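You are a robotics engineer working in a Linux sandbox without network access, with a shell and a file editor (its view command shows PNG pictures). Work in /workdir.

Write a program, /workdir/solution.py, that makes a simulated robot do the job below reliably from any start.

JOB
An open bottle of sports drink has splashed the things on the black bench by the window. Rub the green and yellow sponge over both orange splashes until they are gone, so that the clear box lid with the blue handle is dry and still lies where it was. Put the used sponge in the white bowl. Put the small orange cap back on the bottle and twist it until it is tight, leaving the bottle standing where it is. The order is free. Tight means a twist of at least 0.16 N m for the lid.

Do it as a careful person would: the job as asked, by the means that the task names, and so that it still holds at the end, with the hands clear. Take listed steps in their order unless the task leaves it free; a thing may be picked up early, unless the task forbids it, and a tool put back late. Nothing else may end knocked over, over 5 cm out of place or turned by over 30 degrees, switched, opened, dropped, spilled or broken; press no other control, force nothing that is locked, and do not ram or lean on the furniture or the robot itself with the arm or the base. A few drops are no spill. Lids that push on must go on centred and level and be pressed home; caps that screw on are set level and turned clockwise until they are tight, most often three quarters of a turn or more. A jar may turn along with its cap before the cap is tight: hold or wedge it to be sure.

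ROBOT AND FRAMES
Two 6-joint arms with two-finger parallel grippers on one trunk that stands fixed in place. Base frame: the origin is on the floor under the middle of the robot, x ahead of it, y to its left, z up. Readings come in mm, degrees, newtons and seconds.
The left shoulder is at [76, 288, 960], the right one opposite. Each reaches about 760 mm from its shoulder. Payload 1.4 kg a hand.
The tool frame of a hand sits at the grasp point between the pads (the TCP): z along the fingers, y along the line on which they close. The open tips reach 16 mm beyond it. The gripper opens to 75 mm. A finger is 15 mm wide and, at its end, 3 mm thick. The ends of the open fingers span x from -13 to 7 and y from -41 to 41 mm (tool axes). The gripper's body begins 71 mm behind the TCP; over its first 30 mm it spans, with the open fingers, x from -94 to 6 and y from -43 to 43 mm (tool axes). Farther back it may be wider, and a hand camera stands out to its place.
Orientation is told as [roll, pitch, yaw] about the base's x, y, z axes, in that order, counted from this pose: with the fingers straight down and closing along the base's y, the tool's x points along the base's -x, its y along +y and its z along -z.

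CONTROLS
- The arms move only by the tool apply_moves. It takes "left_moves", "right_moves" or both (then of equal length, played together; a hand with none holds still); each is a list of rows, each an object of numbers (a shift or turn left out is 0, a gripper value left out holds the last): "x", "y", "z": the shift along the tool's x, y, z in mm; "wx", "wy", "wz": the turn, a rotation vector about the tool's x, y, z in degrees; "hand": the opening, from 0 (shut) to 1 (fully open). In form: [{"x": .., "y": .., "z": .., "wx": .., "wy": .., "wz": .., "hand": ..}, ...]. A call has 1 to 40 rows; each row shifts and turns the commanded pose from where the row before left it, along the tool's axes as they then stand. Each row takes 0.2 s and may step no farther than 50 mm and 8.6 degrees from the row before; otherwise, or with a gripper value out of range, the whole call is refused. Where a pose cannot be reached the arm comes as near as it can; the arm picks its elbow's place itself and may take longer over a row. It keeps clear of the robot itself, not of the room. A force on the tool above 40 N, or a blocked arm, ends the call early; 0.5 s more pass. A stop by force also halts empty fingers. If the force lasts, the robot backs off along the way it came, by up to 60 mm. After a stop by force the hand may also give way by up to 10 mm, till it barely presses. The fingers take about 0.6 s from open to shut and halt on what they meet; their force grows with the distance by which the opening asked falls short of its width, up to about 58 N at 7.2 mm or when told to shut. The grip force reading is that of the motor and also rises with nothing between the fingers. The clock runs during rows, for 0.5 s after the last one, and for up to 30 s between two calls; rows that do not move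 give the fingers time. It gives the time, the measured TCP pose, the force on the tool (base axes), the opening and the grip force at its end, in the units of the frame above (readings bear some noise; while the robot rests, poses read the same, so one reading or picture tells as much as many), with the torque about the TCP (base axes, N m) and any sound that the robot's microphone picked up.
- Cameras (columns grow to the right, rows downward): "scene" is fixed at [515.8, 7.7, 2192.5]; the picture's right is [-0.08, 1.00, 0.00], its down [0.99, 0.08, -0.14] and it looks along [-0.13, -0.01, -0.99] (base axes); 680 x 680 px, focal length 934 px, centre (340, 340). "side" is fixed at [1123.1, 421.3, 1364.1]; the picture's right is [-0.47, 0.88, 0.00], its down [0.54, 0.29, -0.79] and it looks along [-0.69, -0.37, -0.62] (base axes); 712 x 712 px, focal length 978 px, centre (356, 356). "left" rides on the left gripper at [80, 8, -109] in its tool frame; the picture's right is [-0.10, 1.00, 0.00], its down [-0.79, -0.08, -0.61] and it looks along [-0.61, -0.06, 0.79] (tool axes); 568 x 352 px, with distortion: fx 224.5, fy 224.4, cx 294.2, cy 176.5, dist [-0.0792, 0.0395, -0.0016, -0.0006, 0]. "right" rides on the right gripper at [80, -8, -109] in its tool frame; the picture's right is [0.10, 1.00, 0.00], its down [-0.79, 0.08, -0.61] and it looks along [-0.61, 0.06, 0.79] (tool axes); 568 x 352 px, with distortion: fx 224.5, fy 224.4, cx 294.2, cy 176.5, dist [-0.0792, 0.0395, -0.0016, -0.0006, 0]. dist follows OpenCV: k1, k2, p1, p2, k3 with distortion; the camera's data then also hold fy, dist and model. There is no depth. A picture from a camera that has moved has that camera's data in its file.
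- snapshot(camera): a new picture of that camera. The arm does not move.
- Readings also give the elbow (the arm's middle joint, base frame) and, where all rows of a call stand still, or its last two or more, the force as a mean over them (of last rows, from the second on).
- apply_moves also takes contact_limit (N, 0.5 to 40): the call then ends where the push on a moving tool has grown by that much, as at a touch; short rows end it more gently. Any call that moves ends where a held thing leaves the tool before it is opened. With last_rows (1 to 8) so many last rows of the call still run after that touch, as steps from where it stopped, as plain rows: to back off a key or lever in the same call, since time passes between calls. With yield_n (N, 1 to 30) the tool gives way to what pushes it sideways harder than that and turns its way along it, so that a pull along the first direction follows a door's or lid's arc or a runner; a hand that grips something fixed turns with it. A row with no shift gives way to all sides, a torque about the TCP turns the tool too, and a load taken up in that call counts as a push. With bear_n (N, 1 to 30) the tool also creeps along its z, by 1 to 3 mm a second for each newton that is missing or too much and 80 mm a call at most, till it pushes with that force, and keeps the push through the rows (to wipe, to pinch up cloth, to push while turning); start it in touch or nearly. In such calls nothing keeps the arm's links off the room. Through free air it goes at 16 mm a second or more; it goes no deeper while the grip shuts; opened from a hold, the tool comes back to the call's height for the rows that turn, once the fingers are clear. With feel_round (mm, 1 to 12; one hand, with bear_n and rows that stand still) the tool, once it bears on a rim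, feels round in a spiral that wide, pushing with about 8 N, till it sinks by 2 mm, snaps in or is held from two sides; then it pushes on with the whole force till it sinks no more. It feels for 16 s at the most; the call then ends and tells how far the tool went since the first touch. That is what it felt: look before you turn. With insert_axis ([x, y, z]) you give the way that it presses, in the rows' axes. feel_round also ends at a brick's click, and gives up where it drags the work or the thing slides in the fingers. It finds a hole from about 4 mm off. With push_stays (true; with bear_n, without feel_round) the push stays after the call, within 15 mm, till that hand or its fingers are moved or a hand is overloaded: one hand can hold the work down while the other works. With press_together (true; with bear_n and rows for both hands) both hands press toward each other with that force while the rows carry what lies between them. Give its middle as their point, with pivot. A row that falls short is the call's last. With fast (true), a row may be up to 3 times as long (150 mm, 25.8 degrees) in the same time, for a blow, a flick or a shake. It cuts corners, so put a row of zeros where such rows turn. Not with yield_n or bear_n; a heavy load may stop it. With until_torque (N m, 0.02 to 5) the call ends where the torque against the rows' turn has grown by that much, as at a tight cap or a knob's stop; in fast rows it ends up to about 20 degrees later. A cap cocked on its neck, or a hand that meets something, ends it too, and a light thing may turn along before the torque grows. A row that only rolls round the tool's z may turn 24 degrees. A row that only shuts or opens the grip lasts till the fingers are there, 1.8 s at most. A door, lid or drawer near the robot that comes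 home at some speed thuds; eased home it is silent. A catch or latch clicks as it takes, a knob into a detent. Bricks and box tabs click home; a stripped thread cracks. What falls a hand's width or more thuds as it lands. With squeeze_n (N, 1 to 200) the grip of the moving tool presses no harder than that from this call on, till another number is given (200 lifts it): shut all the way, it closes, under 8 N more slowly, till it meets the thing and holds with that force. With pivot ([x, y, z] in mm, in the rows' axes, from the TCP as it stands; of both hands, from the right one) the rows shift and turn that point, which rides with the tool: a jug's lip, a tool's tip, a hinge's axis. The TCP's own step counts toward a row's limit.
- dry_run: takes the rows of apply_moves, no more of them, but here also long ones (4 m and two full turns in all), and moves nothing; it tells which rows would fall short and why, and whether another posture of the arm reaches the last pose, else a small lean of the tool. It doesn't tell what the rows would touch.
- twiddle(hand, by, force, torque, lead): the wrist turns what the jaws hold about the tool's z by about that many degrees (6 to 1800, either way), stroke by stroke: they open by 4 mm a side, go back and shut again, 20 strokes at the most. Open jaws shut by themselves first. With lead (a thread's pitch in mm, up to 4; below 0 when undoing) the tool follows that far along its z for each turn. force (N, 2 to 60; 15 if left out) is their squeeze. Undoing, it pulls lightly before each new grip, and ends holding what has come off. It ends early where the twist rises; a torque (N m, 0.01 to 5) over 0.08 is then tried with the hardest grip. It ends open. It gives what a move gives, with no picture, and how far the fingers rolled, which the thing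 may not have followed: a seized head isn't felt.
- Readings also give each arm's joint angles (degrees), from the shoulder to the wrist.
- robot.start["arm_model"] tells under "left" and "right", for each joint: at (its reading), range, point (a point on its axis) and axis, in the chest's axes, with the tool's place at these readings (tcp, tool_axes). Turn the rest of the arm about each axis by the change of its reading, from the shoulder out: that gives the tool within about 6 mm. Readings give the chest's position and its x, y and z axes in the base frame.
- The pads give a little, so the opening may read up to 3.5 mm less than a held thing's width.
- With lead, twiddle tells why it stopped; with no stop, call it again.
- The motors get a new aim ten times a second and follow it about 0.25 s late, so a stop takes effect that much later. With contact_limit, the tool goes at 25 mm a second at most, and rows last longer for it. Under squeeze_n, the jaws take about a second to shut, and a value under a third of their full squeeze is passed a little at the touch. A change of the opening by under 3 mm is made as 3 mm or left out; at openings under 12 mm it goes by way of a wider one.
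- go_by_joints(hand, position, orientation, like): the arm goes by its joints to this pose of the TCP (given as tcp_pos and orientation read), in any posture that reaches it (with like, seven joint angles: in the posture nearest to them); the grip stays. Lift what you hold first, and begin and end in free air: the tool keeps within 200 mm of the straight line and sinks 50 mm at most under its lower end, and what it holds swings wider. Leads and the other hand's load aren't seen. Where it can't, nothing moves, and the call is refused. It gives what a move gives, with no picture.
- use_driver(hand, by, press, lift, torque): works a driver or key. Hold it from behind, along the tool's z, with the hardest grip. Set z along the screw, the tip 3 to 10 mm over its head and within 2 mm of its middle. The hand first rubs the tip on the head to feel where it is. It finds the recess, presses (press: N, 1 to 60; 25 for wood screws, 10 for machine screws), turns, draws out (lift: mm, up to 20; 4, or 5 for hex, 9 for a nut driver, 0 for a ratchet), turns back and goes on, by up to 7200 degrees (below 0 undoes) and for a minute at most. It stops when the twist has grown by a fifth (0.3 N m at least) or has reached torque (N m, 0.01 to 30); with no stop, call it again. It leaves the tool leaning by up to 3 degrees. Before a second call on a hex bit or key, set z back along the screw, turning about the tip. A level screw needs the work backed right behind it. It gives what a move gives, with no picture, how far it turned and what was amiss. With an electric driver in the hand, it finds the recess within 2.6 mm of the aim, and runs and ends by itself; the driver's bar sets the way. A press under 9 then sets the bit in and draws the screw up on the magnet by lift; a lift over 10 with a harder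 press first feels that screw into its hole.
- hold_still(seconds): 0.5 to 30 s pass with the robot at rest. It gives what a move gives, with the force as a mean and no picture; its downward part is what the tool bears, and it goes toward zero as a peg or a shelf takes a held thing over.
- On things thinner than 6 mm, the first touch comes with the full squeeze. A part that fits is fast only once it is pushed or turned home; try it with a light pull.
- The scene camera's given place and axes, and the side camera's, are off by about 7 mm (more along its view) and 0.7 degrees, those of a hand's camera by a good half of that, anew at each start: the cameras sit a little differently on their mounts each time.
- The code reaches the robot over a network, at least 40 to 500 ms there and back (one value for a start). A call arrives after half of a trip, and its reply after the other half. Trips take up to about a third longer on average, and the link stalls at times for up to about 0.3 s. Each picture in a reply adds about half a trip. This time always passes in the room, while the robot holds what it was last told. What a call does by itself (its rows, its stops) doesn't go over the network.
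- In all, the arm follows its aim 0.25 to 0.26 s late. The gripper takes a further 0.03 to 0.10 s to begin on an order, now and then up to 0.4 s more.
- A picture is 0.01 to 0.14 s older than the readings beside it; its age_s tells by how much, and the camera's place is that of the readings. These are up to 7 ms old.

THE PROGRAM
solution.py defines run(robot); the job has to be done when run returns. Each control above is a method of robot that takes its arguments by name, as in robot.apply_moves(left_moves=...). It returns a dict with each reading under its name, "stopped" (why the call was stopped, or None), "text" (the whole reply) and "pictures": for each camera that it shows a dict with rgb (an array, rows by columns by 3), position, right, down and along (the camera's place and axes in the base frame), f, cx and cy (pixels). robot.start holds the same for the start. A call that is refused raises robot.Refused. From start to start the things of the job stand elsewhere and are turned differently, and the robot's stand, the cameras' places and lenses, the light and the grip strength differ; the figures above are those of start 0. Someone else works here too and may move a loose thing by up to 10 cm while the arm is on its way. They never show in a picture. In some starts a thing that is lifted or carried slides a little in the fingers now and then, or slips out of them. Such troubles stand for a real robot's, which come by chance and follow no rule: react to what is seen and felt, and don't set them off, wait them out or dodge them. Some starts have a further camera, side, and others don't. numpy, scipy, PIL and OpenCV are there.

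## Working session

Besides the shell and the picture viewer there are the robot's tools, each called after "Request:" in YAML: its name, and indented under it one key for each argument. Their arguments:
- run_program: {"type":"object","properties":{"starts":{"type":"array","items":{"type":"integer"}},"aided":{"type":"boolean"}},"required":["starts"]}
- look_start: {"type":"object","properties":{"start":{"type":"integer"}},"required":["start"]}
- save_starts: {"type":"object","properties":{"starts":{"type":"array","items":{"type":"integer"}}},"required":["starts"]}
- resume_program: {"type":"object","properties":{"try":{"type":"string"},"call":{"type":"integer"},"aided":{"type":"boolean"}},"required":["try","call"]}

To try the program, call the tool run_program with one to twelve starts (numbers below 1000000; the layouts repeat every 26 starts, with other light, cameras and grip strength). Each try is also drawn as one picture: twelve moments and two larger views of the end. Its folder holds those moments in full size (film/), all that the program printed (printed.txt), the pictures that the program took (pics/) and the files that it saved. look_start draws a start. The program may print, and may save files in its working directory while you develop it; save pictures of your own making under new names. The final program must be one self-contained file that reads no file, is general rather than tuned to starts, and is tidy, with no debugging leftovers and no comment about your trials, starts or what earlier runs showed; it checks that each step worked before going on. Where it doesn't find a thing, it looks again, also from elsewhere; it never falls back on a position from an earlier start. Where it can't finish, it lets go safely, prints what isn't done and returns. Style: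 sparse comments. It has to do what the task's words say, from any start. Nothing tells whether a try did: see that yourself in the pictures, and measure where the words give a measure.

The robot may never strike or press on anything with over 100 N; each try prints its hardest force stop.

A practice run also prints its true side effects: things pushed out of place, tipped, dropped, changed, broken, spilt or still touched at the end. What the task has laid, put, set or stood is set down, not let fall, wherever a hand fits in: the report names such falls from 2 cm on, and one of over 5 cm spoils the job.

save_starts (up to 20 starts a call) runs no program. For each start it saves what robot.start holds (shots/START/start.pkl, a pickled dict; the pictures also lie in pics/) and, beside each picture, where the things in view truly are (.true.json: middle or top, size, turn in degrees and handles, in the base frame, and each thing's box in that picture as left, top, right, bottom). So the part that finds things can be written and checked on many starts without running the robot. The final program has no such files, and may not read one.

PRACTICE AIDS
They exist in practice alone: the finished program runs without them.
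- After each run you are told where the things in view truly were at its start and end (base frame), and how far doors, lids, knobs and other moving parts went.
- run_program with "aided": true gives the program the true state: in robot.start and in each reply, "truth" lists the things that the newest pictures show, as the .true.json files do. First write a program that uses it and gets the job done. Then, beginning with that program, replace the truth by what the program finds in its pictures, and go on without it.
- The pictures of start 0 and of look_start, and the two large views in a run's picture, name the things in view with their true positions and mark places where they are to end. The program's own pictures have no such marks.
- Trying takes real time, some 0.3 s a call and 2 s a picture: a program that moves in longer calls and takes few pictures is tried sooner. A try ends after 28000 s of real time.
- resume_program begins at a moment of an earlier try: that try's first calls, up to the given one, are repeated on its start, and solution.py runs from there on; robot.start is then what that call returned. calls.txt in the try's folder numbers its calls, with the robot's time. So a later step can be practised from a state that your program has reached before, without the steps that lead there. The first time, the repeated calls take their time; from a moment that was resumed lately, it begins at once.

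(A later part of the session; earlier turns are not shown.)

```bash
cd /workdir; cat src/h_wipe.py src/i_run.py src/c_map.py
```

```text
LID_GRID = np.stack(np.meshgrid(np.arange(-86.0, 87, 2), np.arange(-148.0, 149, 2), [LID_HEIGHT]), -1)[:, :, 0]
LID_ENDS = (abs(LID_GRID[..., 1]) > 66) & (abs(LID_GRID[..., :2]).sum(-1) < 220)
STROKE, OVERLAP, LANE_RANGE = 55.0, 6.0, (100.0, 125.0)
RUB = np.array([-1.5, 0.0, -3.0])


def grown(mask, cells):
    return cv2.dilate(mask.astype(np.uint8), np.ones((2 * cells + 1,) * 2, np.uint8)) > 0


def splashes(view, lid):
    """How orange the points of the lid's grid are, and which of them are in view and free of glare."""
    points = apply(lid, LID_GRID)
    rgb, seen = cv2.GaussianBlur(view.sample(view.rgb, points), (0, 0), 0.8), view.sees(points)
    if not (seen & LID_ENDS).any():
        return 0.0, seen & LID_ENDS
    grey, warmth = rgb.mean(-1), -np.diff(rgb)
    usual = np.median(grey[seen & LID_ENDS])
    tone = (warmth - np.percentile(warmth[seen & LID_ENDS], 30, axis=0)).min(-1) / (usual + 30)
    seen = LID_ENDS & ~grown(~seen | (grey > 2 * usual), 2)
    P('   tone', view.name, np.round(np.percentile(tone[seen], [90, 99, 99.9, 100]), 2) if seen.any() else '', seen.mean().round(2), usual.round())
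    return tone * seen, seen


def lanes_over(wet):
    """Where along the lid the sponge has to cross it to cover the wet points and miss the handle."""
    lanes = []
    for sign in (-1, 1):
        y = sign * LID_GRID[wet][:, 1]
        y, half = y[y > 0], SPONGE_SIZE[1] / 2 - OVERLAP
        if len(y):
            ends = [y.min() + half, y.max() - half] if np.ptp(y) > 2 * half else [(y.min() + y.max()) / 2]
            lanes += list(sign * np.clip(ends, *LANE_RANGE))
    return lanes


class Wiper:
    """Wipes the lid with the left hand and brings the sponge to the bowl, if need be by way of the right hand."""

    def __init__(self, left, right):
        self.left, self.right = left, right
        self.hand, self.wet, self.wiped = left, np.zeros(LID_GRID.shape[:2], bool), False
        self.rounds, self.swapped = 0, False

    @staticmethod
    def grasps(hand, sponge, things):
        """Ways to take the sponge, the best first: its pose in the tool, and what Hand.pick needs."""
        options = []
        for higher in (0, 8):
            for yaw, tilt, along in product(heading(sponge) + np.array([0, 180]), range(0, 46, 5), (0, -12)):
                frame = pose(sponge[:3, 3], rot([0, 0, yaw]))
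                T = straddle(frame @ pose([along, 0, 0]), yaw, tilt, TIP_HEIGHT["sponge"] + higher)
                lowest = T if higher or hand.perched("sponge", sponge) else shifted(T, -8 * UP)
                gap = room_above(hand.side, lowest, FULL_OPENING, things) if hand.arm.reaches(lowest, 505) else 0
                if gap > 2:
                    merit = min(gap, 15) - 0.3 * abs(tilt - 15) + 0.3 * along
                    options.append((merit, inverse(T) @ frame, (yaw, tilt, along, higher)))
            if options:
                break
        return [option[1:] for option in sorted(options, key=lambda option: -option[0])]

    def into_bowl(self, hand, grip, stretch=505.0):
        """The sponge's pose in the bowl's frame that this hand reaches best, or None."""
        bowl, things = self.hand.where("bowl"), self.hand.things("sponge")
        toward = bearing(hand.side, bowl[:3, 3])
        for short in (0, 6, 12):
            for swing in sorted(range(-90, 91, 15), key=abs):
                spot = pose(bowl[:3, 3], rot([0, 0, toward])) @ pose([-short, 0, 6 + short / 2], rot([0, 0, swing]))
                T = spot @ inverse(grip)
                if hand.arm.reaches(T, stretch) and room_above(hand.side, T, FULL_OPENING, things) > 2:
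                    return inverse(bowl) @ spot

    def on_lid(self, x, y, height=0.0):
        """The sponge's pose across the lid, x counted away from the robot."""
        lid = self.left.where("lid")
        across = rot([0, 0, wrap(heading(lid), 180)])
        return pose(apply(lid, [0, y, LID_HEIGHT + height]) + across @ [x, 0, 0], across)

    def can_wipe(self, grip):
        return all(self.left.arm.reaches(self.on_lid(x, y) @ inverse(grip))
                   for x in (-STROKE, STROKE - 10) for y in lanes_over(self.wet))

    def inspect(self):
        """Note which points of the lid are wet. Where it was wet, a faint tint counts, and so does being hidden."""
        hand = self.left
        views = hand.picture(8), hand.picture_from_above()
        seen = set.union(*[hand.observe(view, ["lid"]) for view in views])
        fits = [match(view, PARTS["lid"], hand.where("lid"), flat(2)) for view in views]
        P('   lid fits', [round(fit.quality, 2) for fit in fits])
        if not seen and max(fit.quality for fit in fits) < 0.25:
            raise Trouble("the lid is not where it was")
        (near, in_near), (far, in_far) = [splashes(fit.view, fit.T) for fit in fits]
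        tone, unseen = np.maximum(near, far) * LID_ENDS, self.wet & ~in_near & ~in_far
        self.wet = (tone > 0.2) | (tone > 0.07) & grown(self.wet, 2) | unseen & (unseen.sum() > 25)
        P('WET', self.wet.sum(), unseen.sum(), np.round(lanes_over(self.wet)))

    def stroke(self, lane):
        """Draw the sponge across the lid toward the robot; pushed away, the soft arm would dig in."""
        hand, arm = self.left, self.left.arm

        def at(x, height=0.0):
            return self.on_lid(x, lane, height) @ inverse(hand.grip)

        start = next((x for x in np.arange(STROKE, 0, -5) if arm.reaches(at(x), 503)), None)
        if start is None:
            raise Trouble("the lid is out of reach")
        arm.move(at(start, 25))
        hand.confirm()
        arm.move(at(start, 4), step=6)
        arm.feel_down(at(start), point=hand.grip[:3, 3], steps=14)
        height = arm.T[2, 3] - at(start)[2, 3]
        arm.follow([arm.as_read(at(x, height)) for x in np.arange(start - 5, -STROKE - 1, -5)],
                   force=RUB, point=hand.grip[:3, 3])
        P('  stroke', lane, start, round(height, 1), np.round((inverse(self.on_lid(0, lane)) @ arm.T @ hand.grip)[:3, 3], 1))
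        arm.move(shifted(arm.T, 28 * UP), step=8)

    def wipe(self):
        """Rub while it helps, each lane twice for the sake of a film too thin to show."""
        for count in range(4):
            before, far_end = self.wet.sum(), -np.sign(lanes_over(self.wet)[0])
            self.left.carry(self.on_lid(-25, (20, 50)[count % 2] * far_end, 35))
            self.inspect()
            if not self.wet.any() or count and self.wet.sum() > before / 3:
                break
            for lane in lanes_over(self.wet) * 2:
                self.stroke(lane)
        self.rounds += 1
        self.wiped = not self.wet.any() or self.rounds == 3

    def pass_over(self, *takers):
        """Set the sponge on the bench where one of these hands has a choice of grasps that suit."""
        for choice in (4, 1):
            for taker in takers:
                for spot in self.hand.free_spots():
                    grasps = self.grasps(taker, spot, self.hand.things())
                    if sum(self.suits(taker, grip) for grip, _ in grasps) >= choice:
                        P('PASS', taker.side, spot[:2, 3], heading(spot))
                        self.hand.put_on_bench(spot)
                        return self.change_to(taker)
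        raise Trouble("no room to pass the sponge on")

    def change_to(self, hand):
        if hand is not self.hand:
            self.hand.go_to(*REST)
            self.hand.survey.places.pop("sponge", None)
        self.hand = hand
        hand.look_around("sponge", "bowl")

    def suits(self, hand, grip):
        if hand is self.left and not self.wiped:
            return self.can_wipe(grip)
        return not self.wiped or self.into_bowl(hand, grip) is not None

    def fetch(self):
        hand = self.hand
        grasps = self.grasps(hand, hand.where("sponge"), hand.things("sponge"))
        if not grasps:
            other, sponge = self.right if hand is self.left else self.left, hand.where("sponge")
            if self.grasps(other, sponge, hand.things("sponge")) and not self.swapped:
                self.swapped = True
                self.change_to(other)
            else:
                hand.make_room("sponge", lambda things: len(self.grasps(hand, sponge, things)))
            raise Trouble("no room for the hand at the sponge")
        suited = [(grip, way) for grip, way in grasps if self.suits(hand, grip)] or grasps
        way = next((way for stretch in (493, 505) for grip, way in suited
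                    if self.into_bowl(hand, grip, stretch) is not None), suited[0][1])
        P('grasp', hand.side, np.round(way), len(grasps), len(suited))
        hand.pick("sponge", *way)

    def lay_in_bowl(self, inside):
        """Afterwards the bowl's middle has to look greener than its wall."""
        hand = self.hand
        hand.carry(shifted(hand.where("bowl") @ inside, 60 * UP))
        hand.confirm("bowl")
        hand.set_down(hand.where("bowl") @ inside)
        view, bowl = hand.picture(), hand.where("bowl")
        tone = view.rgb @ np.float32([-0.5, 1, -0.5]) / (view.colour["grey"] + 30)
        middle, wall = [np.median(view.sample(tone, apply(bowl, points)[None]))
                        for points in (turned((10, 38), (20, 38)), circle(75, 42))]
        P('IN BOWL', round(middle, 2), round(wall, 2))
        if middle < wall + 0.05:
            raise Trouble("the sponge is not in the bowl")

    def work(self):
        self.hand.look_around("bowl", *[] if self.hand.held else ["sponge"], *[] if self.wiped else ["lid"])
        for outlook in OUTLOOKS:
            if not self.wiped and not self.wet.any():
                self.left.go_to(*outlook)
                self.inspect()
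        self.wiped = self.wiped or not self.wet.any()
        for _ in range(6):
            hand, other = self.hand, self.right if self.hand is self.left else self.left
            if not hand.held:
                self.fetch()
            if not self.wiped and hand is self.left and self.can_wipe(hand.grip):
                self.wipe()
            inside = self.into_bowl(hand, hand.grip) if self.wiped else None
            if inside is not None:
                return self.lay_in_bowl(inside)
            self.pass_over(*[hand, other] if self.wiped else [self.left])
        raise Trouble("the sponge does not get to the bowl")
def carry_out(job, tries=8):
    """Work at a job, starting over after trouble. Returns None, or what kept it from being done."""
    problem = None
    for _ in range(tries):
        try:
            if problem:
                job.hand.recover()
            return job.work()
        except Exception as trouble:
            problem = str(trouble) or type(trouble).__name__
            P('TROUBLE', repr(trouble))
            print(f"Interrupted: {problem}.")
    return problem


def withdraw(hand, troubled=False):
    """Set down whatever is still held, and take the hand away."""
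    for _ in range(3):
        try:
            if troubled:
                hand.recover()
            if hand.held:
                hand.put_on_bench()
            return hand.go_to(*REST)
        except Exception as trouble:
            troubled = True
            print(f"Interrupted while withdrawing: {trouble}.")


def run(robot):
    robot = Spy(robot)  #DEV
    left, right = Hand(robot, "left"), Hand(robot, "right")
    robot.arms = [left.arm, right.arm]; robot.watch = ['sponge', 'plastic bowl']  #DEV
    withdraw(right)

    wiper = Wiper(left, right)
    problem = carry_out(wiper)
    withdraw(wiper.hand, bool(problem))
    print("The lid is dry." if wiper.wiped and not wiper.wet.any() else "Not done: the lid is not dry.")
    print(f"Not done: the sponge is not in the bowl ({problem})." if problem else "The sponge is in the bowl.")

    robot.watch = ['lid', 'orange sports drink bottle']  #DEV
    capper = Capper(right)
    problem = carry_out(capper)
    withdraw(right, bool(problem))
    if problem:
        print(f"Not done: the cap is not tight on the bottle ({problem}).")
    else:
        print(f"The cap is on, turned by {capper.total:.0f} degrees and twisted with {capper.tightness:.2f} N m.")
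    robot.snapshot(camera='scene')  #DEV
class Unknown:
    """Some numbers to be estimated, with the spread that they are expected to have about zero."""

    def __init__(self, spread):
        self.spread = np.array(spread, float)
        self.value = np.zeros(len(self.spread))


class Place(Unknown):
    """Where a thing stands for as long as nobody moves it; a perched one lies on another."""

    def __init__(self, T, perched=False):
        super().__init__([6, 6, 30, 100, 100, 10] if perched else [0.01, 0.01, 30, 100, 100, 0.4])
        self.perched, self.first = perched, pose([T[0, 3], T[1, 3], BENCH + 12 * perched], rot([0, 0, heading(T)]))

    @property
    def T(self):
        return nudged(self.first, self.value)


class Survey:
    """Bundle adjustment of the things' places, one arm's joint errors and the cameras' mounts."""

    def __init__(self, side):
        self.side = side
        self.joints = Unknown([1.0, 1.5, 2.5, 3.5, 2.0, 3.0, 0.7, 0.7, 0.7])
        self.mounts = {side: Unknown([0.3, 0.3, 0.3, 3.5, 3.0, 4.0]), "scene": Unknown([0.5, 0.5, 0.5, 5, 5, 10])}
        self.places, self.sights, self.views = {}, [], []

    def error_slope(self, reading):
        """How the tool's true pose follows the joints' zero errors and their sag under the arm's weight."""
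        posture = Posture(self.side, reading)
        J = posture.jacobian()
        out = np.cross(posture.axes[1], UP)
        overhang = (apply(reading, [-44, 0, -110]) - posture.points[1:4]) @ out
        return np.c_[J, J[:, 1:4] * (overhang - [400, 200, 0]) / 200]

    def true_pose(self, reading):
        return nudged(reading, self.error_slope(reading) @ self.joints.value)

    def add_view(self, view):
        if view.reading is None:
            view.slack = Unknown([0.01] * 6)
        else:
            view.slack = Unknown([0.15, 0.15, 0.15, 0.8, 0.8, 0.8])
            view.slope = self.error_slope(view.reading)
        for old in self.views[:-2]:
            old.rgb = old.colour = old.clear = None
        self.views.append(view)
        self.aim(view)

    def aim(self, view):
        mount = self.mounts[view.name].value
        view.T = view.given @ pose(mount[3:], rot(mount[:3]))
        if view.reading is not None:
            view.tool = nudged(view.reading, view.slope @ self.joints.value + view.slack.value)
            view.T = view.tool @ inverse(view.reading) @ view.T

    def add_sight(self, sight, place):
        """place None stands for the fingers of the view's own hand."""
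        sight.place, sight.blur = place, Unknown([0.3])
        self.sights.append(sight)

    def terms(self, sight):
        """A sight's misfit in pixels and its slope for each unknown."""
        view = sight.view
        T = view.tool if sight.place is None else sight.place.T
        error, slope = sight.misfit(T)

        def about(point):
            return np.c_[slope[:, :3] + np.radians(np.cross(T[:3, 3] - point, slope[:, 3:])), slope[:, 3:]]

        camera_axes = np.kron(np.eye(2), view.T[:3, :3])
        slopes = [(self.mounts[view.name], -about(view.T[:3, 3]) @ camera_axes),
                  (sight.blur, np.ones((len(error), 1)))]
        if sight.place is not None:
            slopes.append((sight.place, slope))
            if view.reading is not None:
                by_tool = -about(view.tool[:3, 3])
                slopes += [(view.slack, by_tool), (self.joints, by_tool @ view.slope)]
        return error + sight.blur.value, slopes

    def solve(self, tolerances=(3, 1.5, 0.7, 0.7)):
        for tolerance in tolerances:
            terms = [self.terms(sight) for sight in self.sights]
            unknowns = list(dict.fromkeys(unknown for _, slopes in terms for unknown, _ in slopes))
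            if not unknowns:
                return
            ends = np.cumsum([len(unknown.value) for unknown in unknowns])
            index = {unknown: np.arange(end - len(unknown.value), end) for unknown, end in zip(unknowns, ends)}
            prior = 1 / np.concatenate([unknown.spread for unknown in unknowns]) ** 2
            normal, pull = np.diag(prior), prior * np.concatenate([unknown.value for unknown in unknowns])
            for error, slopes in terms:
                at = np.concatenate([index[unknown] for unknown, _ in slopes])
                slope = np.hstack([part for _, part in slopes])
                weight = 1 / (1 + (error / tolerance) ** 2) / 0.8 ** 2
                normal[np.ix_(at, at)] += slope.T * weight @ slope
                pull[at] += slope.T @ (weight * error)
            step = np.linalg.solve(normal, pull)
            for unknown in unknowns:
                unknown.value = unknown.value - step[index[unknown]]
            for view in self.views:
                self.aim(view)
```

```bash
cd /workdir; cat src/b_vis.py; cat dev/b.sh dev/dbg.py dev/fault.py dev/faults.txt dev/f.sh
```

```text
def circle(radius, z, n=48):
    a = (np.arange(n) + 0.5) * 2 * np.pi / n
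    return np.c_[radius * np.cos(a), radius * np.sin(a), np.full(n, float(z))]


def turned(*profile):
    return np.vstack([circle(radius, z) for radius, z in profile])


def slab(length, width, corner, *heights):
    c = turned(*[(corner, z) for z in heights])
    return c + np.sign(c) * [length / 2 - corner, width / 2 - corner, 0]


def finger_end(sign, opening):
    corners = np.array([[4.3, 0, 15.8], [4.3, 2.6, 15.8], [-8, 0, 15.8], [-8, 2.6, 15.8],
                        [4.6, 0, 2], [4.6, 6.0, 2], [-12, 0, 2], [-12, 6.0, 2]])
    return (corners + [0, opening / 2, 0]) * [1, sign, 1]


def finger_hull(sign, opening):
    corners = np.array([[6, 0, -71], [6, 28, -71], [-80, 0, -71], [-80, 28, -71]])
    return np.vstack([finger_end(sign, opening), (corners + [0, opening / 2, 0]) * [1, sign, 1]])


CAP_HEIGHT, CAP_RADIUS = 13.0, 15.7
RING_HEIGHT, BOTTLE_HEIGHT, BOTTLE_RADIUS = 200.0, 213.0, 32.0
SPONGE_SIZE = np.array([90.0, 60.0, 32.0])
BOWL_RADIUS, BOWL_HEIGHT = 84.0, 46.0
LID_HEIGHT = 13.0

# For each thing: the convex parts whose outlines show, as (colour, points, samples).
PARTS = {
    "bowl": [("white", turned((BOWL_RADIUS, BOWL_HEIGHT), (76, 30), (66, 15), (46, 0)), 60)],
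    "sponge": [("green", slab(90, 60, 6, 26, 32), 48)],
    "cap": [("orange", turned((CAP_RADIUS, 0.9), (CAP_RADIUS, 10.9), (CAP_RADIUS - 1.2, 12.1)), 40)],
    "bottle": [("orange", turned((16, RING_HEIGHT - 1.5), (16, RING_HEIGHT + 1.5)), 40)],
    "lid": [("blue", slab(55, 110, 1, 15, 21) + [3, 0, 0], 40), ("grey", slab(212, 336, 34, 0, 10), 60)],
}
TURNS = {"sponge": np.arange(0, 180, 10), "lid": np.arange(0, 360, 10)}


def stencil(name, x, y):
    """How the thing looks from above: (height, colour, picture)."""
    r = np.hypot(x, y)
    if name == "bowl":
        return BOWL_HEIGHT, "white", r < BOWL_RADIUS
    if name == "sponge":
        return SPONGE_SIZE[2], "green", (abs(x) < 45) & (abs(y) < 30)
    if name == "cap":
        return CAP_HEIGHT / 2, "orange", r < CAP_RADIUS
    if name == "bottle":
        return RING_HEIGHT, "orange", np.exp(-((r - 14.8) / 2.2) ** 2)
    return 20.0, "blue", (abs(x - 3) < 27.5) & (abs(y) < 55) & ((x > 16) | (abs(y) > 41))


STENCIL_SIZE = {"bowl": (100, 4.0), "sponge": (66, 3.0), "cap": (27, 1.5), "bottle": (23, 1.0), "lid": (72, 3.0)}


class View:
    """A picture; T is the camera's pose, and for a hand camera `reading` is the tool's as read."""

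    def __init__(self, name, picture, reading=None, opening=None):
        self.name, self.reading, self.opening = name, reading, opening
        self.rgb = np.asarray(picture["rgb"], np.float32)
        self.size = np.array(self.rgb.shape[1::-1])
        u, _, vt = np.linalg.svd(np.array([picture["right"], picture["down"], picture["along"]], float).T)
        self.given = self.T = pose(picture["position"], u @ vt)
        self.f = float(picture["f"])
        self.K = np.array([[self.f, 0, picture["cx"] - 0.5], [0, picture.get("fy", self.f), picture["cy"] - 0.5],
                           [0, 0, 1]])
        self.dist = np.array(picture.get("dist", np.zeros(5)), float)
        self.clear = np.ones(self.rgb.shape[:2], np.uint8)
        r, g, b = cv2.GaussianBlur(self.rgb, (0, 0), 0.6).transpose(2, 0, 1)
        self.colour = {"white": np.minimum(np.minimum(r, g), b), "green": np.minimum(g - r, g - b), "blue": b - r,
                       "orange": r - g, "grey": (r + g + b) / 3, "dark": -r}

    def project(self, points):
        C = apply(inverse(self.T), points)
        depth = np.maximum(C[..., 2], 1e-3)
        x, y = C[..., 0] / depth, C[..., 1] / depth
        r = np.minimum(x * x + y * y, 6.0)
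        k1, k2, p1, p2, k3 = self.dist
        gain = 1 + r * (k1 + r * (k2 + r * k3))
        xy = np.stack([x * gain + 2 * p1 * x * y + p2 * (r + 2 * x * x),
                       y * gain + p1 * (r + 2 * y * y) + 2 * p2 * x * y], -1)
        return np.clip(xy * np.diag(self.K)[:2] + self.K[:2, 2], -1e4, 1e4)

    def rays(self, pixels):
        """Directions in the camera's own axes."""
        xy = cv2.undistortPointsIter(np.asarray(pixels, float).reshape(-1, 1, 2), self.K, self.dist, None, None,
                                     (3, 30, 1e-6)).reshape(-1, 2)
        return unit(np.c_[xy, np.ones(len(xy))])

    def sees(self, points):
        uv = self.project(points)
        return map_coordinates(self.clear, [uv[..., 1], uv[..., 0]], order=0) > 0

    def hide(self, points, margin=3):
        """Mark the pixels behind a convex body as blocked."""
        rim = self.outline(points, 60)[0]
        if len(rim):
            blocked = np.zeros_like(self.clear)
            cv2.fillPoly(blocked, [np.round(self.project(rim)).astype(np.int32)], 1)
            self.clear &= 1 - cv2.dilate(blocked, np.ones((2 * margin + 1,) * 2, np.uint8))

    def sample(self, image, points):
        uv = self.project(points).astype(np.float32)
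        return cv2.remap(image, uv[..., 0], uv[..., 1], cv2.INTER_LINEAR)

    def outline(self, points, count):
        """Points spread along the silhouette of a convex body, and its outward normals in the picture."""
        C = apply(inverse(self.T), points)
        points, C = points[C[:, 2] > 10], C[C[:, 2] > 10]
        if len(points) < 4:
            return np.zeros((0, 3)), np.zeros((0, 2))
        xy = (C[:, :2] / C[:, 2:]).astype(np.float32)
        hull = cv2.convexHull(xy, returnPoints=False)[:, 0]
        hull = np.r_[hull, hull[0]]
        length = np.r_[0, np.cumsum(np.linalg.norm(np.diff(xy[hull], axis=0), axis=1))]
        at = (np.arange(count) + 0.5) / count * length[-1]
        k = np.searchsorted(length, at) - 1
        a, b = points[hull[k]], points[hull[k + 1]]
        rim = a + ((at - length[k]) / (length[k + 1] - length[k]))[:, None] * (b - a)
        along = unit(self.project(rim + 0.01 * (b - a)) - self.project(rim))
        return rim, np.c_[along[:, 1], -along[:, 0]]

    def edges(self, colour, rim, normals, reach):
        """For each rim point the steepest fall of the colour near it, as a plane through the camera."""
        uv, steps = self.project(rim), np.arange(-reach - 2, reach + 2.01, 0.25)
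        line = uv[:, None] + steps[None, :, None] * normals[:, None]
        where = [line[..., 1], line[..., 0]]
        visible = map_coordinates(self.clear, where, order=0).all(1)
        profile = map_coordinates(self.colour[colour], where, order=1, mode="nearest")
        fall = -4 * gaussian_filter1d(profile, 3, axis=1, order=1, mode="nearest")
        k, i = np.argmax(fall[:, 8:-8], 1) + 8, np.arange(len(uv))
        a, b, c = fall[i, k - 1], fall[i, k], fall[i, k + 1]
        typical = np.percentile(b[visible], 75) if visible.any() else 0
        found = visible & (b > max(2.0, 0.3 * typical)) & (b >= a) & (b >= c)
        edge = uv + (steps[k] + 0.125 * (a - c) / np.minimum(a - 2 * b + c, -1e-9))[:, None] * normals
        edge[~found] = self.size / 2
        ray = self.rays(edge)
        plane = unit(np.cross(ray, self.rays(edge + normals[:, ::-1] * [-1, 1]) - ray))
        outward = self.rays(edge + normals) - ray
        return plane / ((plane * outward).sum(1, keepdims=True) + 1e-12), found, visible


class Sight:
    """Edges of one thing in one view: its own points, and the planes in which they were seen."""

    def __init__(self, view, parts, T, reach, keep=None):
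        self.view, self.parts, self.keep = view, parts, keep
        points, planes, self.visible, self.total = [np.zeros((0, 3))], [np.zeros((0, 3))], 0, 0
        for colour, body, count in parts:
            rim, normals = view.outline(apply(T, body), count)
            if keep is not None and len(rim):
                wanted = keep(rim)
                rim, normals = rim[wanted], normals[wanted]
            self.total += len(rim)
            if len(rim):
                plane, found, visible = view.edges(colour, rim, normals, reach)
                points.append(apply(inverse(T), rim[found]))
                planes.append(plane[found])
                self.visible += visible.sum()
        self.points, self.planes = np.vstack(points), np.vstack(planes)

    def misfit(self, T):
        """Pixels by which the outline at T lies outside the edges, and their slope for a twist of T."""
        points = apply(T, self.points)
        ray = points - self.view.T[:3, 3]
        slope = self.planes @ self.view.T[:3, :3].T / np.linalg.norm(ray, axis=1, keepdims=True)
        return (slope * ray).sum(1), np.c_[np.radians(np.cross(points - T[:3, 3], slope)), slope]


NARROW, WIDE = (6, 4, 2.5, 2, 1.5), (12, 8, 4, 2.5, 2, 1.5)


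def flat(spread):
    """The spread of a thing that can only slide."""
    return np.array([0, 0, 0, spread, spread, 0.0])


def match(view, parts, T, spread, reaches=NARROW, keep=None):
    """Fit a thing's pose to its edges; spread is how far each part of the twist may be off."""
    twist, prior = np.zeros(6), np.diag(1 / np.maximum(spread, 1e-3) ** 2)
    for reach in reaches:
        sight = Sight(view, parts, nudged(T, twist), reach, keep)
        for _ in range(4):
            error, slope = sight.misfit(nudged(T, twist))
            weight = 1 / (1 + (error / max(0.5, reach / 3)) ** 2) / 0.7 ** 2
            twist = twist - np.linalg.solve(slope.T * weight @ slope + prior,
                                            slope.T @ (weight * error) + prior @ twist)
    sight.T = nudged(T, twist)
    sight.good = int((abs(sight.misfit(sight.T)[0]) < 0.9).sum())
    sight.quality = sight.good / max(sight.visible, 0.4 * sight.total, 1)
    return sight


def candidates(view, name, zone, count=3):
    """Places where a thing's stencil matches the picture spread out at the thing's height."""
    half, step = STENCIL_SIZE[name]
    height, colour, _ = stencil(name, 0.0, 0.0)
    x0, x1, y0, y1 = zone
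    X, Y = np.meshgrid(np.arange(x0 - half, x1 + half, step), np.arange(y0 - half, y1 + half, step), indexing="ij")
    grid = np.stack([X, Y, np.full_like(X, BENCH + height)], -1)
    tone = view.colour[colour] if colour == "white" else view.colour[colour] / (view.colour["grey"] + 30) * 150
    plan = view.sample(np.maximum(tone, 0) * view.clear, grid)
    offsets = np.arange(-int(half / step), int(half / step) + 1) * step
    x, y = np.meshgrid(offsets, offsets, indexing="ij")
    turns = TURNS.get(name, [0])
    scores = []
    for turn in turns:
        c, s = np.cos(np.radians(turn)), np.sin(np.radians(turn))
        shape = stencil(name, c * x + s * y, c * y - s * x)[2].astype(np.float32)
        shape -= shape.mean()
        contrast = cv2.matchTemplate(plan, shape, cv2.TM_CCORR) / (shape ** 2).sum()
        likeness = np.maximum(cv2.matchTemplate(plan, shape, cv2.TM_CCOEFF_NORMED), 0)
        scores.append(likeness * np.clip(contrast / 25, 0, 1))
    score, best = np.max(scores, 0), np.argmax(scores, 0)
    found = []
    for _ in range(count):
        i, j = np.unravel_index(np.argmax(score), score.shape)
        if score[i, j] > 0.3:
            place = [X[i, j] - offsets[0], Y[i, j] - offsets[0], BENCH]
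            found.append((float(score[i, j]), pose(place, rot([0, 0, turns[best[i, j]]]))))
        cv2.circle(score, (int(j), int(i)), int(half / step), 0, -1)
    return found


#!/bin/bash
cd /workdir; dev/build.sh src/a_geo.py dev/dbg.py src/b_vis.py src/c_map.py src/d_arm.py src/e_room.py src/f_see.py "$@"
import pickle,glob,time
np.set_printoptions(linewidth=200,suppress=True)
LOG=open('log.txt','w')
RESUME=None
def P(*a): print(*a,file=LOG); LOG.flush()
def records(d):
    f=open(f'/workdir/runs/{d}/rec.pkl','rb'); out=[]
    while True:
        try: out.append(pickle.load(f))
        except EOFError: break
    for n,k,r in out:
        for c,p in r['pictures'].items():
            if 'png' in p: p['rgb']=cv2.imdecode(p['png'],1)
    if 'rgb' not in out[0][2]['pictures']['scene']:
        files=[x for x in sorted(glob.glob(f'/workdir/runs/{d}/pics/*.png')) if '/000_' not in x]
        for c,p in out[0][2]['pictures'].items(): p['rgb']=cv2.imread(f'/workdir/runs/{d}/pics/000_{c}.png')[...,::-1]
        for n,k,r in out[1:]:
            for c,p in r['pictures'].items(): p['rgb']=cv2.imread(files.pop(0))[...,::-1]
    return out
class Spy:
    def __init__(s,robot):
        s.r=robot; s.Refused=getattr(robot,'Refused',RuntimeError); s.truth={}; s.n=0; s.watch=[]; s.arms=[]
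        s.old=records(RESUME[0])[:RESUME[1]+1] if RESUME else []
        s.start=s.old[0][2] if s.old else robot.start
        s.rec=open('rec.pkl','wb'); s.see(s.start); s.keep('start',{},s.start)
    def keep(s,name,k,r):
        r=dict(r); r['pictures']={c:{**{a:b for a,b in p.items() if a!='rgb'},'png':cv2.imencode('.png',np.asarray(p['rgb'],np.uint8))[1]} for c,p in r.get('pictures',{}).items()}
        pickle.dump((name,k,r),s.rec); s.rec.flush()
    def see(s,r):
        for t in r.get('truth') or []: s.truth[t['name']]=t
    def __getattr__(s,name):
        def call(**k):
            s.n+=1
            if s.n<len(s.old):
                while name=='snapshot' and s.old[s.n][0]!=name:
                    s.see(s.old[s.n][2]); s.keep(*s.old[s.n]); s.last=s.old[s.n][2]
                    for a in s.arms: a.note(s.last)
                    s.n+=1
                if name!='snapshot' and s.old[s.n][0]=='snapshot':
                    s.n-=1; return s.last
                r=s.old[s.n][2]
                if name!='snapshot': s.last=r
            else: r=getattr(s.r,name)(**k)
            s.see(r); s.keep(name,k,r)
            if name=='snapshot': P(f'#{s.n} snap',k['camera'])
            else:
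                h=k.get('hand') or ('left' if 'left_moves' in k else 'right')
                opts={a:(np.round(b,2).tolist() if isinstance(b,(list,float)) else b) for a,b in k.items() if not a.endswith('_moves')}
                n=len(k.get(h+'_moves',[]))
                extra=[l for l in r['text'].split('\n') if not l.startswith(('left_','right_','chest','time')) and 'joints allow' not in l]
                tr=[(*t['centre'],t.get('yaw'),t.get('tilt')) for t in [s.truth.get(n) for n in s.watch] if t]
                tr=' '.join('('+','.join('%g'%x for x in t if x is not None)+')' for t in tr)
                f=lambda v:'['+' '.join('%g'%x for x in v)+']'
                if h+'_tcp_pos' in r:
                    P(f'#{s.n}',name if name!='apply_moves' else '',h[0],n,opts or '','t%.0f'%r['time'],f(r[h+'_tcp_pos']),f(r[h+'_orientation']),'F',f(r[h+'_contact_force']),'M',f(r[h+'_wrist_torque']),'op',r[h+'_opening'],r[h+'_grasp_force'],'STOP '+str(r['stopped']) if r['stopped'] else '',tr,extra or '')
            return r
        return call
    def t(s,name): 
        t=s.truth.get(name); return t and (t.get('centre'),t.get('yaw'))


import os
def pick_fault():
    for f in open('/workdir/dev/faults.txt').read().split():
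        try:
            os.close(os.open('/workdir/dev/taken/' + f, os.O_CREAT | os.O_EXCL)); return f
        except FileExistsError: pass
FAULT = pick_fault(); P('FAULT', FAULT); FIRED = []
def slip(hand):
    FIRED.append(1); P('FAULT fired')
    back = SPONGE_PINCH if hand.held == 'sponge' else 0
    hand.arm.grip(75 if hand.held == 'sponge' else 45); hand.arm.grip(back)
def after(cls, name, when, do):
    old = getattr(cls, name); count = []
    def new(s, *a, **k):
        r = old(s, *a, **k); count.append(1)
        if not FIRED and when(s, len(count)): do(s)
        return r
    setattr(cls, name, new)
def before(cls, name, do):
    old = getattr(cls, name)
    def new(s, *a, **k):
        if not FIRED: do(s)
        return old(s, *a, **k)
    setattr(cls, name, new)
kind = (FAULT or '-')[0]
if kind == 'a': after(Wiper, 'stroke', lambda s, n: n == 1, lambda s: slip(s.hand))
if kind == 'b': after(Hand, 'carry', lambda s, n: n == 1, slip)
if kind == 'c':
    def mid(s):
        h = s.hand; T = h.arm.T @ h.grip; B = h.where('bowl')
        h.carry(pose([*(0.42 * T + 0.58 * B)[:2, 3], BENCH + 70], T[:3, :3])); slip(h)
    before(Wiper, 'lay_in_bowl', mid)
if kind == 'd': after(Hand, 'pick', lambda s, n: s.held == 'cap', lambda s: (s.arm.move(shifted(s.arm.T, 100 * UP)), slip(s)))
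if kind == 'e': after(Capper, 'find_neck', lambda s, n: True, lambda s: (s.arm.move(s.aim([-40, 50, 35])), slip(s.hand)))
if kind == 'f':
    def crowd(s):
        FIRED.append(1); h = s.hand; h.look_around('cap', 'bowl')
        for _ in range(2):
            d = (h.where('cap') - h.where('bowl'))[:3, 3]
            if np.linalg.norm(d) < 118: break
            path = h.shove_path(unit(d)); P('FAULT crowd', np.linalg.norm(d).round(), path is not None)
            if path is None: break
            h.arm.travel(path[0], opening=0); del h.survey.places['bowl']; h.arm.move(path[1], step=4); h.arm.move(path[0], step=8)
            h.go_to(*OUTLOOKS[0], opening=75); h.look_around('cap', 'bowl')
    before(Capper, 'work', crowd)
if kind == 'g':
    old_into = Wiper.into_bowl
    Wiper.into_bowl = lambda s, hand, grip: None if hand is s.left else old_into(s, hand, grip)
if kind == 'h':
    def above(s):
        h = s.hand; h.carry(shifted(h.where('bowl') @ s.into_bowl(h, h.grip), 60 * UP)); slip(h)
    before(Wiper, 'lay_in_bowl', above)
if kind == 'i':
    def rim(s):
        h = s.hand; T = h.arm.T @ h.grip; B = h.where('bowl')
        h.carry(pose([*(B[:2, 3] + 70 * unit((T - B)[:2, 3])), BENCH + 66], T[:3, :3])); slip(h)
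    before(Wiper, 'lay_in_bowl', rim)
if kind == 'j':
    def edge(s):
        h = s.hand; h.carry(s.on_lid(-20, 165 * np.sign(lanes_over(s.wet)[0]), 25)); slip(h)
    before(Wiper, 'wipe', edge)
if kind in 'def': Wiper.work = lambda s: None
if kind in 'abcghij': Capper.work = lambda s: None
b c1 h1 h2 i1 i2 j c2
#!/bin/bash
cd /workdir; rm -rf dev/taken; mkdir -m 777 dev/taken; echo "$@" > dev/faults.txt; dev/b.sh src/h_wipe.py src/g_cap.py src/i_run.py dev/fault.py
```

```bash
cd /workdir; ls runs | tail -30; grep -n "grasp left" runs/044_start1329/log.txt | head; sed -n '/grasp left/,/TROUBLE/p' runs/044_start1329/log.txt | head -80 | cut -c1-260; cat dev/t40.py; cat dev/t39.py
```

```text
041_start3208
041_start3235
041_start3265
041_start3292
041_start3323
041_start3351
041_start3378
042_start237326
042_start256203
042_start387110
042_start503868
042_start686305
042_start724587
042_start89760
042_start931702
042_start94879
042_start958913
043_start686305
043_start686331
043_start686357
044_start1329
044_start2126
044_start2141
044_start2163
044_start306
044_start3152
044_start3378
044_start686305
044_start686331
044_start686357
88:grasp left [45. 30.  0.  0.] 21 7
grasp left [45. 30.  0.  0.] 21 7
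#21  l 17  t41 [437.2 69.7 773.2] [2.3 -28 41.7] F [-2.5 3.6 1.6] M [-0.05 0.06 -0.04] op 75.0 0.0  (448,71,456) (451,-83,463,1,0) 
#22  l 10  t43 [438.3 67.7 567.7] [1.7 -28.1 42.1] F [-3.6 3.2 4.9] M [-0.05 0.02 -0.01] op 75.0 0.1  (448,71,456) (451,-83,463,1,0) 
#23 snap left
    pred bowl 0.04 1 2 [ 0.  -0.1  0.   0.9  0.3  1.1]
    cand bowl 0.55 0.1 [532.  -4.] False
    cand bowl 0.55 0.28 [696. -36.] False
    pred sponge 1.0 34 34 [-0.2 -0.2 -0.5 -3.7 -8.6  8.8]
    pred cap 0.0 0 0 [0. 0. 0. 0. 0. 0.]
    cand cap 0.52 0.46 [484. 237.] False
    cand cap 0.49 0.62 [569. 237.] False
    pred lid 0.91 52 57 [ 0.2 -0.9 -0.1  2.2 -1.5  1.9]
    pred bottle 0.0 0 0 [0. 0. 0. 0. 0. 0.]
#24  l 6  t46 [437.9 65.2 499.2] [1.6 -28.4 42.1] F [-1 3.1 3.8] M [-0.04 0.05 -0.01] op 75.0 0.0  (448,71,456) (451,-83,463,1,0) 
#25 snap left
    pred bowl 0.12 3 3 [-0.1 -0.3 -0.4 -1.2 -1.8 -1.1]
    cand bowl 0.62 0.33 [696. -28.] False
    cand bowl 0.47 0.21 [484. -16.] False
    pred sponge 0.96 46 48 [-0.6  0.1 -0.6 -4.2 -5.5  2.4]
    pred cap 0.0 0 0 [0. 0. 0. 0. 0. 0.]
    cand cap 0.5 0.78 [564. 243.] False
    pred lid 0.71 37 52 [ 0.3 -0.5 -1.3  3.   2.1 -0.8]
    pred bottle 0.0 0 0 [0. 0. 0. 0. 0. 0.]
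#26  l 5  t48 [439.2 60.5 498.1] [0.9 -28.9 42.4] F [-1.2 1.1 2.5] M [-0.02 0.04 -0.02] op 75.0 0.0  (448,71,456) (451,-83,463,1,0) 
#27  l 5  t50 [433.2 65.2 494.3] [1.6 -28.9 42] F [-3 5 5] M [-0.09 0.06 -0.07] op 75.0 0.1  (448,71,456) (451,-83,463,1,0) 
#28  l 10  t53 [437 60.9 461.2] [0.7 -29 42.6] F [-2.6 3.7 4.1] M [-0.03 -0.03 -0.04] op 75.0 0.1  (461,57,473) (451,-83,463,1,0) 
#29  l 3  t54 [433.8 63.6 457.2] [1.4 -28.8 42.2] F [-4.6 2.9 7.1] M [-0.02 -0.01 0.08] op 75.0 0.1  (461,57,472) (451,-83,463,1,0) 
   feel [-1.8  2.2 -3.4]
#30  l 3  t56 [433.7 62.5 457.3] [1.7 -28.7 41.9] F [-4.8 2.6 7.9] M [-0.19 -0.06 0.04] op 74.9 0.0  (461,57,472) (451,-83,463,1,0) 
   feel [-1.9  1.  -3.4]
#31 snap left
  pick 0.21 [ 1.6 -1.   0.7 -2.6  4.2  2.1]
TROUBLE Trouble('the sponge is not where it was')
import sys,pickle,os,glob
sys.path.insert(0,'/workdir/dev')
from multiprocessing import Pool
import numpy as np
class Done(BaseException): pass
def one(run):
    from replay import replay
    out=[]
    def patch(g):
        g['P']=lambda *a:None
        H=g['Hand']; old=H.pick; A=g['Arm']; oldnote=A.note; st={}
        def note(a,r):
            oldnote(a,r)
            h=st.get('h')
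            if h and a is h.arm and hasattr(a,'last_view'):
                t=h.robot.truth.get('sponge',{}); pl=h.survey.places.get('sponge')
                if pl is not None: st['T']=pl.T
                T=a.T; tip=g['apply'](T,[-2,0,15.8]); S=st['T']; y=S[:3,1]*np.sign(S[:3,1]@T[:3,1])
                out.append((h.robot.n,round(tip[2]-440,1),round((tip-S[:3,3])@y,1),a.opening,round((np.array(t['centre'])-st.setdefault('c',np.array(t['centre'])))@y,1),t['centre'][2]))
        def new(s,name,*a,**k):
            st['h']=s; out.append(a)
            try: old(s,name,*a,**k)
            finally: raise Done()
        H.pick=new; A.note=note
    try: replay(run,patch)
    except Done: pass
    return run,out
if __name__=='__main__':
    runs=[os.path.basename(d) for r in sys.argv[1:] for d in sorted(glob.glob(f'/workdir/runs/{r}_*'))]
    with Pool(2) as p:
        for run,o in p.imap(one,runs):
            rows=[r for r in o[1:] if r[1]<60]
            grip=next((r for r in rows if r[3]<70),None)
            print(run.ljust(16),'tilt',o[0][1],' '.join(f'{r[1]:.0f}:{r[2]:+.1f}' for r in rows if r[3]>70),'| grip',grip and (grip[2],grip[4]),'after',rows[-1][2],rows[-1][4],flush=True)
import glob,re,sys,numpy as np
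np.set_printoptions(suppress=True,linewidth=200)
def wrap(a): return (a+180)%360-180
A=[]
for d in sorted(sum([glob.glob(f'/workdir/runs/{r}_*') for r in sys.argv[1:]],[])):
    L=open(d+'/log.txt').read().split('\n'); rows=[]; total=0
    for l in L:
        m=re.findall(r'\(([-\d.,]+)\)',l); v=re.findall(r'\[([-\d. e]+)\]',l)
        if l.startswith('#') and ' r ' in l and len(m)==2 and len(v)>=4 and '{' not in l:
            c,b=[[float(x) for x in s.split(',')] for s in m]; v=[[float(x) for x in s.split()] for s in v[:4]]
            if len(b)>4 and len(c)>4: rows.append((c,b,v))
        if l.startswith('TORQUES'):
            felt=eval(l.split(' ',3)[3]); n=len(felt); idle,drag=map(float,l.split()[1:3])
            (c0,b0,v0),(c1,b1,v1)=rows[-n-1],rows[-1]
            turn=-wrap(b1[3]-b0[3]); rel=-wrap(c1[3]-c0[3])-turn
            if total>230:
                out=np.array([b0[0]-60,b0[1]+300]); r=np.linalg.norm(out); out/=r; left=np.array([-out[1],out[0]])
                D=np.array(b1[:2])-b0[:2]; H=np.array(v1[0][:2])-v0[0][:2]
                piv=np.array([D[1],-D[0]])/max(np.radians(turn),1e-3)
                F=np.mean([x[2][2] for x in rows[-n-2:]],0)
                print(d.split('/')[-1].ljust(16),'r%3.0f'%r,'rel%3.0f bottle%3.0f'%(rel,turn),'drift',np.round([D@out,D@left]),'pivot',np.round([piv@out,piv@left]) if turn>5 else '-','hand',np.round([H@out,H@left],1),'F',np.round([F[:2]@out,F[:2]@left,F[2]],1),idle,drag,felt)
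        if l.startswith('STROKE'): total=float(l.split()[1])
```

```bash
cd /workdir/dev; time python t40.py 044 041 2>&1 | cut -c1-220; cat replay.py
```

```text
044_start1329    tilt 30 44:+1.2 43:-2.8 39:+4.9 6:-1.3 2:+2.9 2:+2.2 | grip None after 2.2 -19.1
044_start2126    tilt 45 45:+0.9 43:+0.8 8:-1.0 5:+0.8 4:+0.6 14:+1.0 15:+0.1 | grip (np.float64(0.1), np.float64(1.2)) after 1.4 2.0
044_start2141    tilt 45 44:+0.7 43:-0.9 7:-1.9 6:-0.2 6:-0.4 14:+2.3 16:+0.2 | grip (np.float64(-1.7), np.float64(1.0)) after 1.6 3.4
044_start2163    tilt 30 44:-1.6 41:-1.5 41:-1.4 6:-0.9 1:-3.9 1:-3.8 10:-2.7 12:+0.9 11:-1.5 11:-1.0 | grip (np.float64(0.2), np.float64(0.0)) after -1.5 -2.2
044_start306     tilt 45 43:+1.2 42:+1.1 42:+1.1 8:-0.5 4:+0.4 4:+0.5 13:+1.0 13:-1.2 15:+0.4 14:+0.0 | grip (np.float64(0.5), np.float64(1.2)) after 1.7 2.2
044_start3152    tilt 45 47:-0.2 43:+0.5 7:-0.5 3:+3.0 3:+0.2 12:+1.1 14:-1.1 | grip (np.float64(-1.9), np.float64(-1.1)) after 0.1 0.1
044_start3378    tilt 20 42:+1.2 39:+1.8 41:+0.7 5:-0.3 1:+1.7 1:+1.3 11:+1.6 11:+1.6 10:+1.4 12:-0.2 | grip (np.float64(-1.9), np.float64(2.1)) after -0.6 2.7
044_start686305  tilt 45 45:+0.9 44:-0.9 8:-1.0 5:+1.5 5:-0.0 14:+2.8 15:+0.6 16:-0.3 | grip (np.float64(-1.8), np.float64(-0.1)) after 1.0 2.2
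044_start686331  tilt 45 45:-1.1 42:-0.6 6:-0.2 5:-0.2 5:-0.5 14:+0.0 13:+2.2 14:-0.7 | grip (np.float64(-1.9), np.float64(-0.1)) after 1.2 3.2
044_start686357  tilt 45 47:-1.3 43:-1.0 43:+1.0 10:-0.2 5:+3.8 5:+2.1 15:+1.9 17:-1.8 15:+3.0 16:+1.3 | grip (np.float64(1.3), np.float64(3.1)) after 3.1 4.2
041_start3120    tilt 25 43:-0.5 41:-1.3 5:+1.3 3:+1.8 3:+2.2 13:+2.2 14:-1.0 | grip (np.float64(-2.3), np.float64(0.2)) after 0.7 2.5
041_start3152    tilt 45 45:+1.0 43:+1.2 6:-0.4 4:+1.6 3:+1.5 11:+1.7 15:-3.0 13:-1.6 9:+4.8 | grip (np.float64(5.0), np.float64(5.9)) after 7.8 9.4
041_start3179    tilt 15 42:+0.6 39:+3.3 39:+1.6 4:+0.2 2:+2.4 2:+1.5 12:+0.9 13:-1.5 12:+1.2 12:+1.1 | grip (np.float64(-1.0), np.float64(0.0)) after 1.7 2.7
041_start3208    tilt 20 42:-0.3 40:+0.2 6:-0.1 1:+0.8 0:-0.0 -0:-0.3 10:+0.6 11:+0.4 11:-0.3 | grip (np.float64(0.3), np.float64(2.2)) after 0.3 2.2
041_start3235    tilt 30 44:+0.0 41:+1.0 42:-0.9 6:-0.0 2:+2.1 1:+1.1 1:+0.1 12:+2.6 12:+0.2 | grip (np.float64(-0.1), np.float64(0.0)) after 1.1 0.9
041_start3265    tilt 25 42:+0.6 41:+0.8 5:-0.5 2:+2.4 2:+0.8 12:+1.5 13:-0.1 | grip (np.float64(-1.6), np.float64(1.0)) after 1.4 3.9
041_start3292    tilt 35 44:-0.2 41:+1.2 5:+1.4 4:+1.5 4:+1.7 14:+2.0 15:-0.0 | grip (np.float64(-0.4), np.float64(1.0)) after 2.3 3.4
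041_start3323    tilt 25 43:-1.6 42:-0.2 6:-0.0 -0:-2.7 -1:-1.4 -1:-1.4 7:-2.1 10:-0.6 | grip (np.float64(0.2), np.float64(0.6)) after -0.6 0.3
041_start3351    tilt 25 43:-0.1 41:-0.1 41:-0.2 6:+0.5 1:-0.0 0:-0.6 0:-0.7 12:+0.0 12:-0.0 12:-0.7 10:-0.5 | grip (np.float64(-0.2), np.float64(1.4)) after 0.2 0.5
041_start3378    tilt 20 42:+0.1 40:+0.6 5:-0.7 2:+0.3 2:+0.9 12:+1.8 12:-1.1 12:+1.4 14:-0.7 | grip (np.float64(-0.5), np.float64(2.1)) after 0.7 2.7
import os,sys
os.chdir('/workdir/dev')
def replay(run,patch=None,src=None,upto=10**9):
    s=open(src or f'/workdir/runs/{run}/solution.py').read().replace('RESUME=None',f'RESUME=({run!r},{upto})').replace("open('rec.pkl','wb')","open('/dev/null','wb')").replace("s.keep('start',{},s.start)","s.keep=lambda *a:None")
    g={}; exec(s,g)
    if patch: patch(g)
    class End(BaseException): pass
    class Dummy:
        Refused=RuntimeError
        def __getattr__(s,n): raise End()
    try: g['run'](Dummy())
    except End: pass
    return g
real	0m28.657s
user	0m51.221s
sys	0m3.733s
```

```bash
cd /workdir; python dev/t39.py 044 041 | cut -c1-250; cat dev/seat.py; cat dev/sum.py
```

```text
041_start3120    r341 rel 13 bottle -0 drift [0. 0.] pivot - hand [ 0.1 -0.9] F [ 0.8 -0.5 30. ] 0.04 0.07 [0.27, 0.37]
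041_start3152    r314 rel  8 bottle  4 drift [0. 0.] pivot - hand [-0.8 -0.5] F [ 0.7  0.3 31.1] 0.11 0.13 [0.4, 0.47]
041_start3179    r330 rel 12 bottle  1 drift [0. 0.] pivot - hand [-1.9  0.8] F [ 1.3 -0.5 27.8] 0.01 0.09 [0.29, 0.35]
041_start3208    r369 rel 10 bottle  1 drift [0. 0.] pivot - hand [0.2 0.3] F [ 0.6 -0.1 30.6] -0.04 0.07 [0.29, 0.34]
041_start3235    r321 rel  9 bottle  3 drift [-1. -1.] pivot - hand [-2.1  0.4] F [ 1.4  0.3 28.4] -0.09 0.09 [0.28, 0.39]
041_start3265    r364 rel  8 bottle  4 drift [0. 0.] pivot - hand [-1.8  0.9] F [ 0.4  0.6 31. ] 0.03 0.13 [0.44, 0.41]
041_start3292    r378 rel  9 bottle  4 drift [-1. -0.] pivot - hand [-0.4 -1.7] F [ 0.7 -0.7 29.3] 0.14 0.06 [0.3, 0.3]
041_start3323    r329 rel  7 bottle  5 drift [0. 0.] pivot - hand [-1.7 -0.1] F [ 0.4  0.2 31.8] 0.07 0.15 [0.33, 0.47]
041_start3351    r305 rel  8 bottle  5 drift [-1.  0.] pivot - hand [-1.8 -1.1] F [-0.1 -1.  30.5] 0.02 0.09 [0.32, 0.3]
041_start3378    r322 rel  7 bottle  6 drift [-1. -1.] pivot [-10.   9.] hand [ 0.2 -0.8] F [ 0.5 -0.2 29. ] 0.05 0.15 [0.36, 0.43]
044_start1329    r438 rel  2 bottle 55 drift [-15. -14.] pivot [-14.  15.] hand [-21.9  -9.6] F [ 1.7 -0.8 26.7] 0.14 0.16 [0.23, 0.28, 0.18, 0.23, 0.2, 0.35, 0.31, 0.34]
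044_start2126    r430 rel  3 bottle 17 drift [-4. -5.] pivot [-16.  14.] hand [-5.8 -3.1] F [ 1.8 -0.7 28. ] -0.0 0.09 [0.17, 0.27, 0.22]
044_start2126    r426 rel  2 bottle 19 drift [-3. -6.] pivot [-18.   9.] hand [-4.8 -2.6] F [ 1.9 -0.1 28. ] -0.02 0.09 [0.22, 0.22, 0.3]
044_start2126    r422 rel  1 bottle 19 drift [-3. -6.] pivot [-18.   9.] hand [-7.7 -3. ] F [ 3.5 -0.6 27.2] -0.03 0.09 [0.26, 0.18, 0.21]
044_start2141    r344 rel 15 bottle  3 drift [-0. -1.] pivot - hand [-2.5 -1.2] F [ 0.3 -0.2 29. ] -0.11 0.06 [0.22, 0.29, 0.32]
044_start2163    r365 rel  8 bottle  4 drift [-1.  0.] pivot - hand [-3.2  0.1] F [-0.4  0.3 30.6] 0.04 0.09 [0.36, 0.37]
044_start306     r428 rel  9 bottle 11 drift [-3. -3.] pivot [-15.  16.] hand [-3.6 -1.2] F [ 2.5 -0.8 27.8] -0.05 0.09 [0.29, 0.31, 0.36]
044_start3152    r313 rel 11 bottle  1 drift [0. 0.] pivot - hand [-0.9 -0.9] F [ 0.7 -0.8 30.4] 0.08 0.14 [0.33, 0.38]
044_start3378    r319 rel  2 bottle 10 drift [-2. -2.] pivot [-12.  11.] hand [-1.3 -0.4] F [ 1.6  0.  29. ] 0.04 0.12 [0.42, 0.43]
044_start686305  r343 rel  8 bottle  5 drift [-0. -1.] pivot - hand [-1.4 -1.3] F [ 1.7 -0.4 28.5] -0.04 0.06 [0.28, 0.31]
044_start686331  r343 rel 14 bottle  4 drift [0. 0.] pivot - hand [-3.2 -0.7] F [ 0.2  0.  29.3] -0.08 0.06 [0.22, 0.31, 0.29]
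044_start686357  r343 rel 12 bottle -0 drift [0. 0.] pivot - hand [-1.8 -0.9] F [ 0.4  0.3 30.2] -0.07 0.06 [0.28, 0.29]
import glob,re,sys
for d in sorted(sum([glob.glob(f'/workdir/runs/{r}_*') for r in sys.argv[1:]],[])):
    L=open(d+'/log.txt').read().split('\n'); last=None; out=[]; first=None; mx=0; tl=0
    for i,l in enumerate(L):
        m=re.findall(r'\(([-\d.,]+)\)',l) if l.startswith('#') else None
        if m and len(m)==2:
            last=[[float(x) for x in t.split(',')] for t in m]
            if first and len(last[1])>4: tl=max(tl,last[1][4])
        if l.startswith(('SEAT','RIM')):
            c,b=last; first=first or b
            out.append(re.sub(' +',' ',l)+(f" ({c[0]-b[0]:.0f},{c[1]-b[1]:.0f},{c[2]-660:.0f},t{c[4] if len(c)>4 else 0:.0f})" if not l.startswith('SEATED') else ''))
    g=[l.split()[2:] for l in L if re.match(r'grasp \d',l)]
    print(d.split('/')[-1].ljust(16),g[-1:],' | '.join(out))
    print('      strokes',[' '.join(l.split()[1:]) for l in L if l.startswith('STROKE')],'level',' '.join(l.split()[1] for l in L if l.startswith('LEVEL')),'bottle',[round(a-b) for a,b in zip(last[1],first)] if first else None,'maxtilt',tl,[l for l in L if l.startswith('TROUBLE')])
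import pickle,json,numpy as np
for s in range(40):
    d=pickle.load(open(f'shots/{s}/start.pkl','rb'))
    th={}
    for c in d['pictures']:
        for t in json.load(open(f'shots/{s}/pics/000_{c}.true.json'))['things']: th[t['name']]=t
    print(s,list(d['pictures']),'L',d['left_tcp_pos'],'R',d['right_tcp_pos'],'chest',d['chest position'],d['chest axes'][0])
    for n,t in th.items():
        print('    ',n,t['centre'],t.get('size'),t.get('yaw'),t.get('foot_top_z'),t.get('corners'),t.get('top_z'))
```

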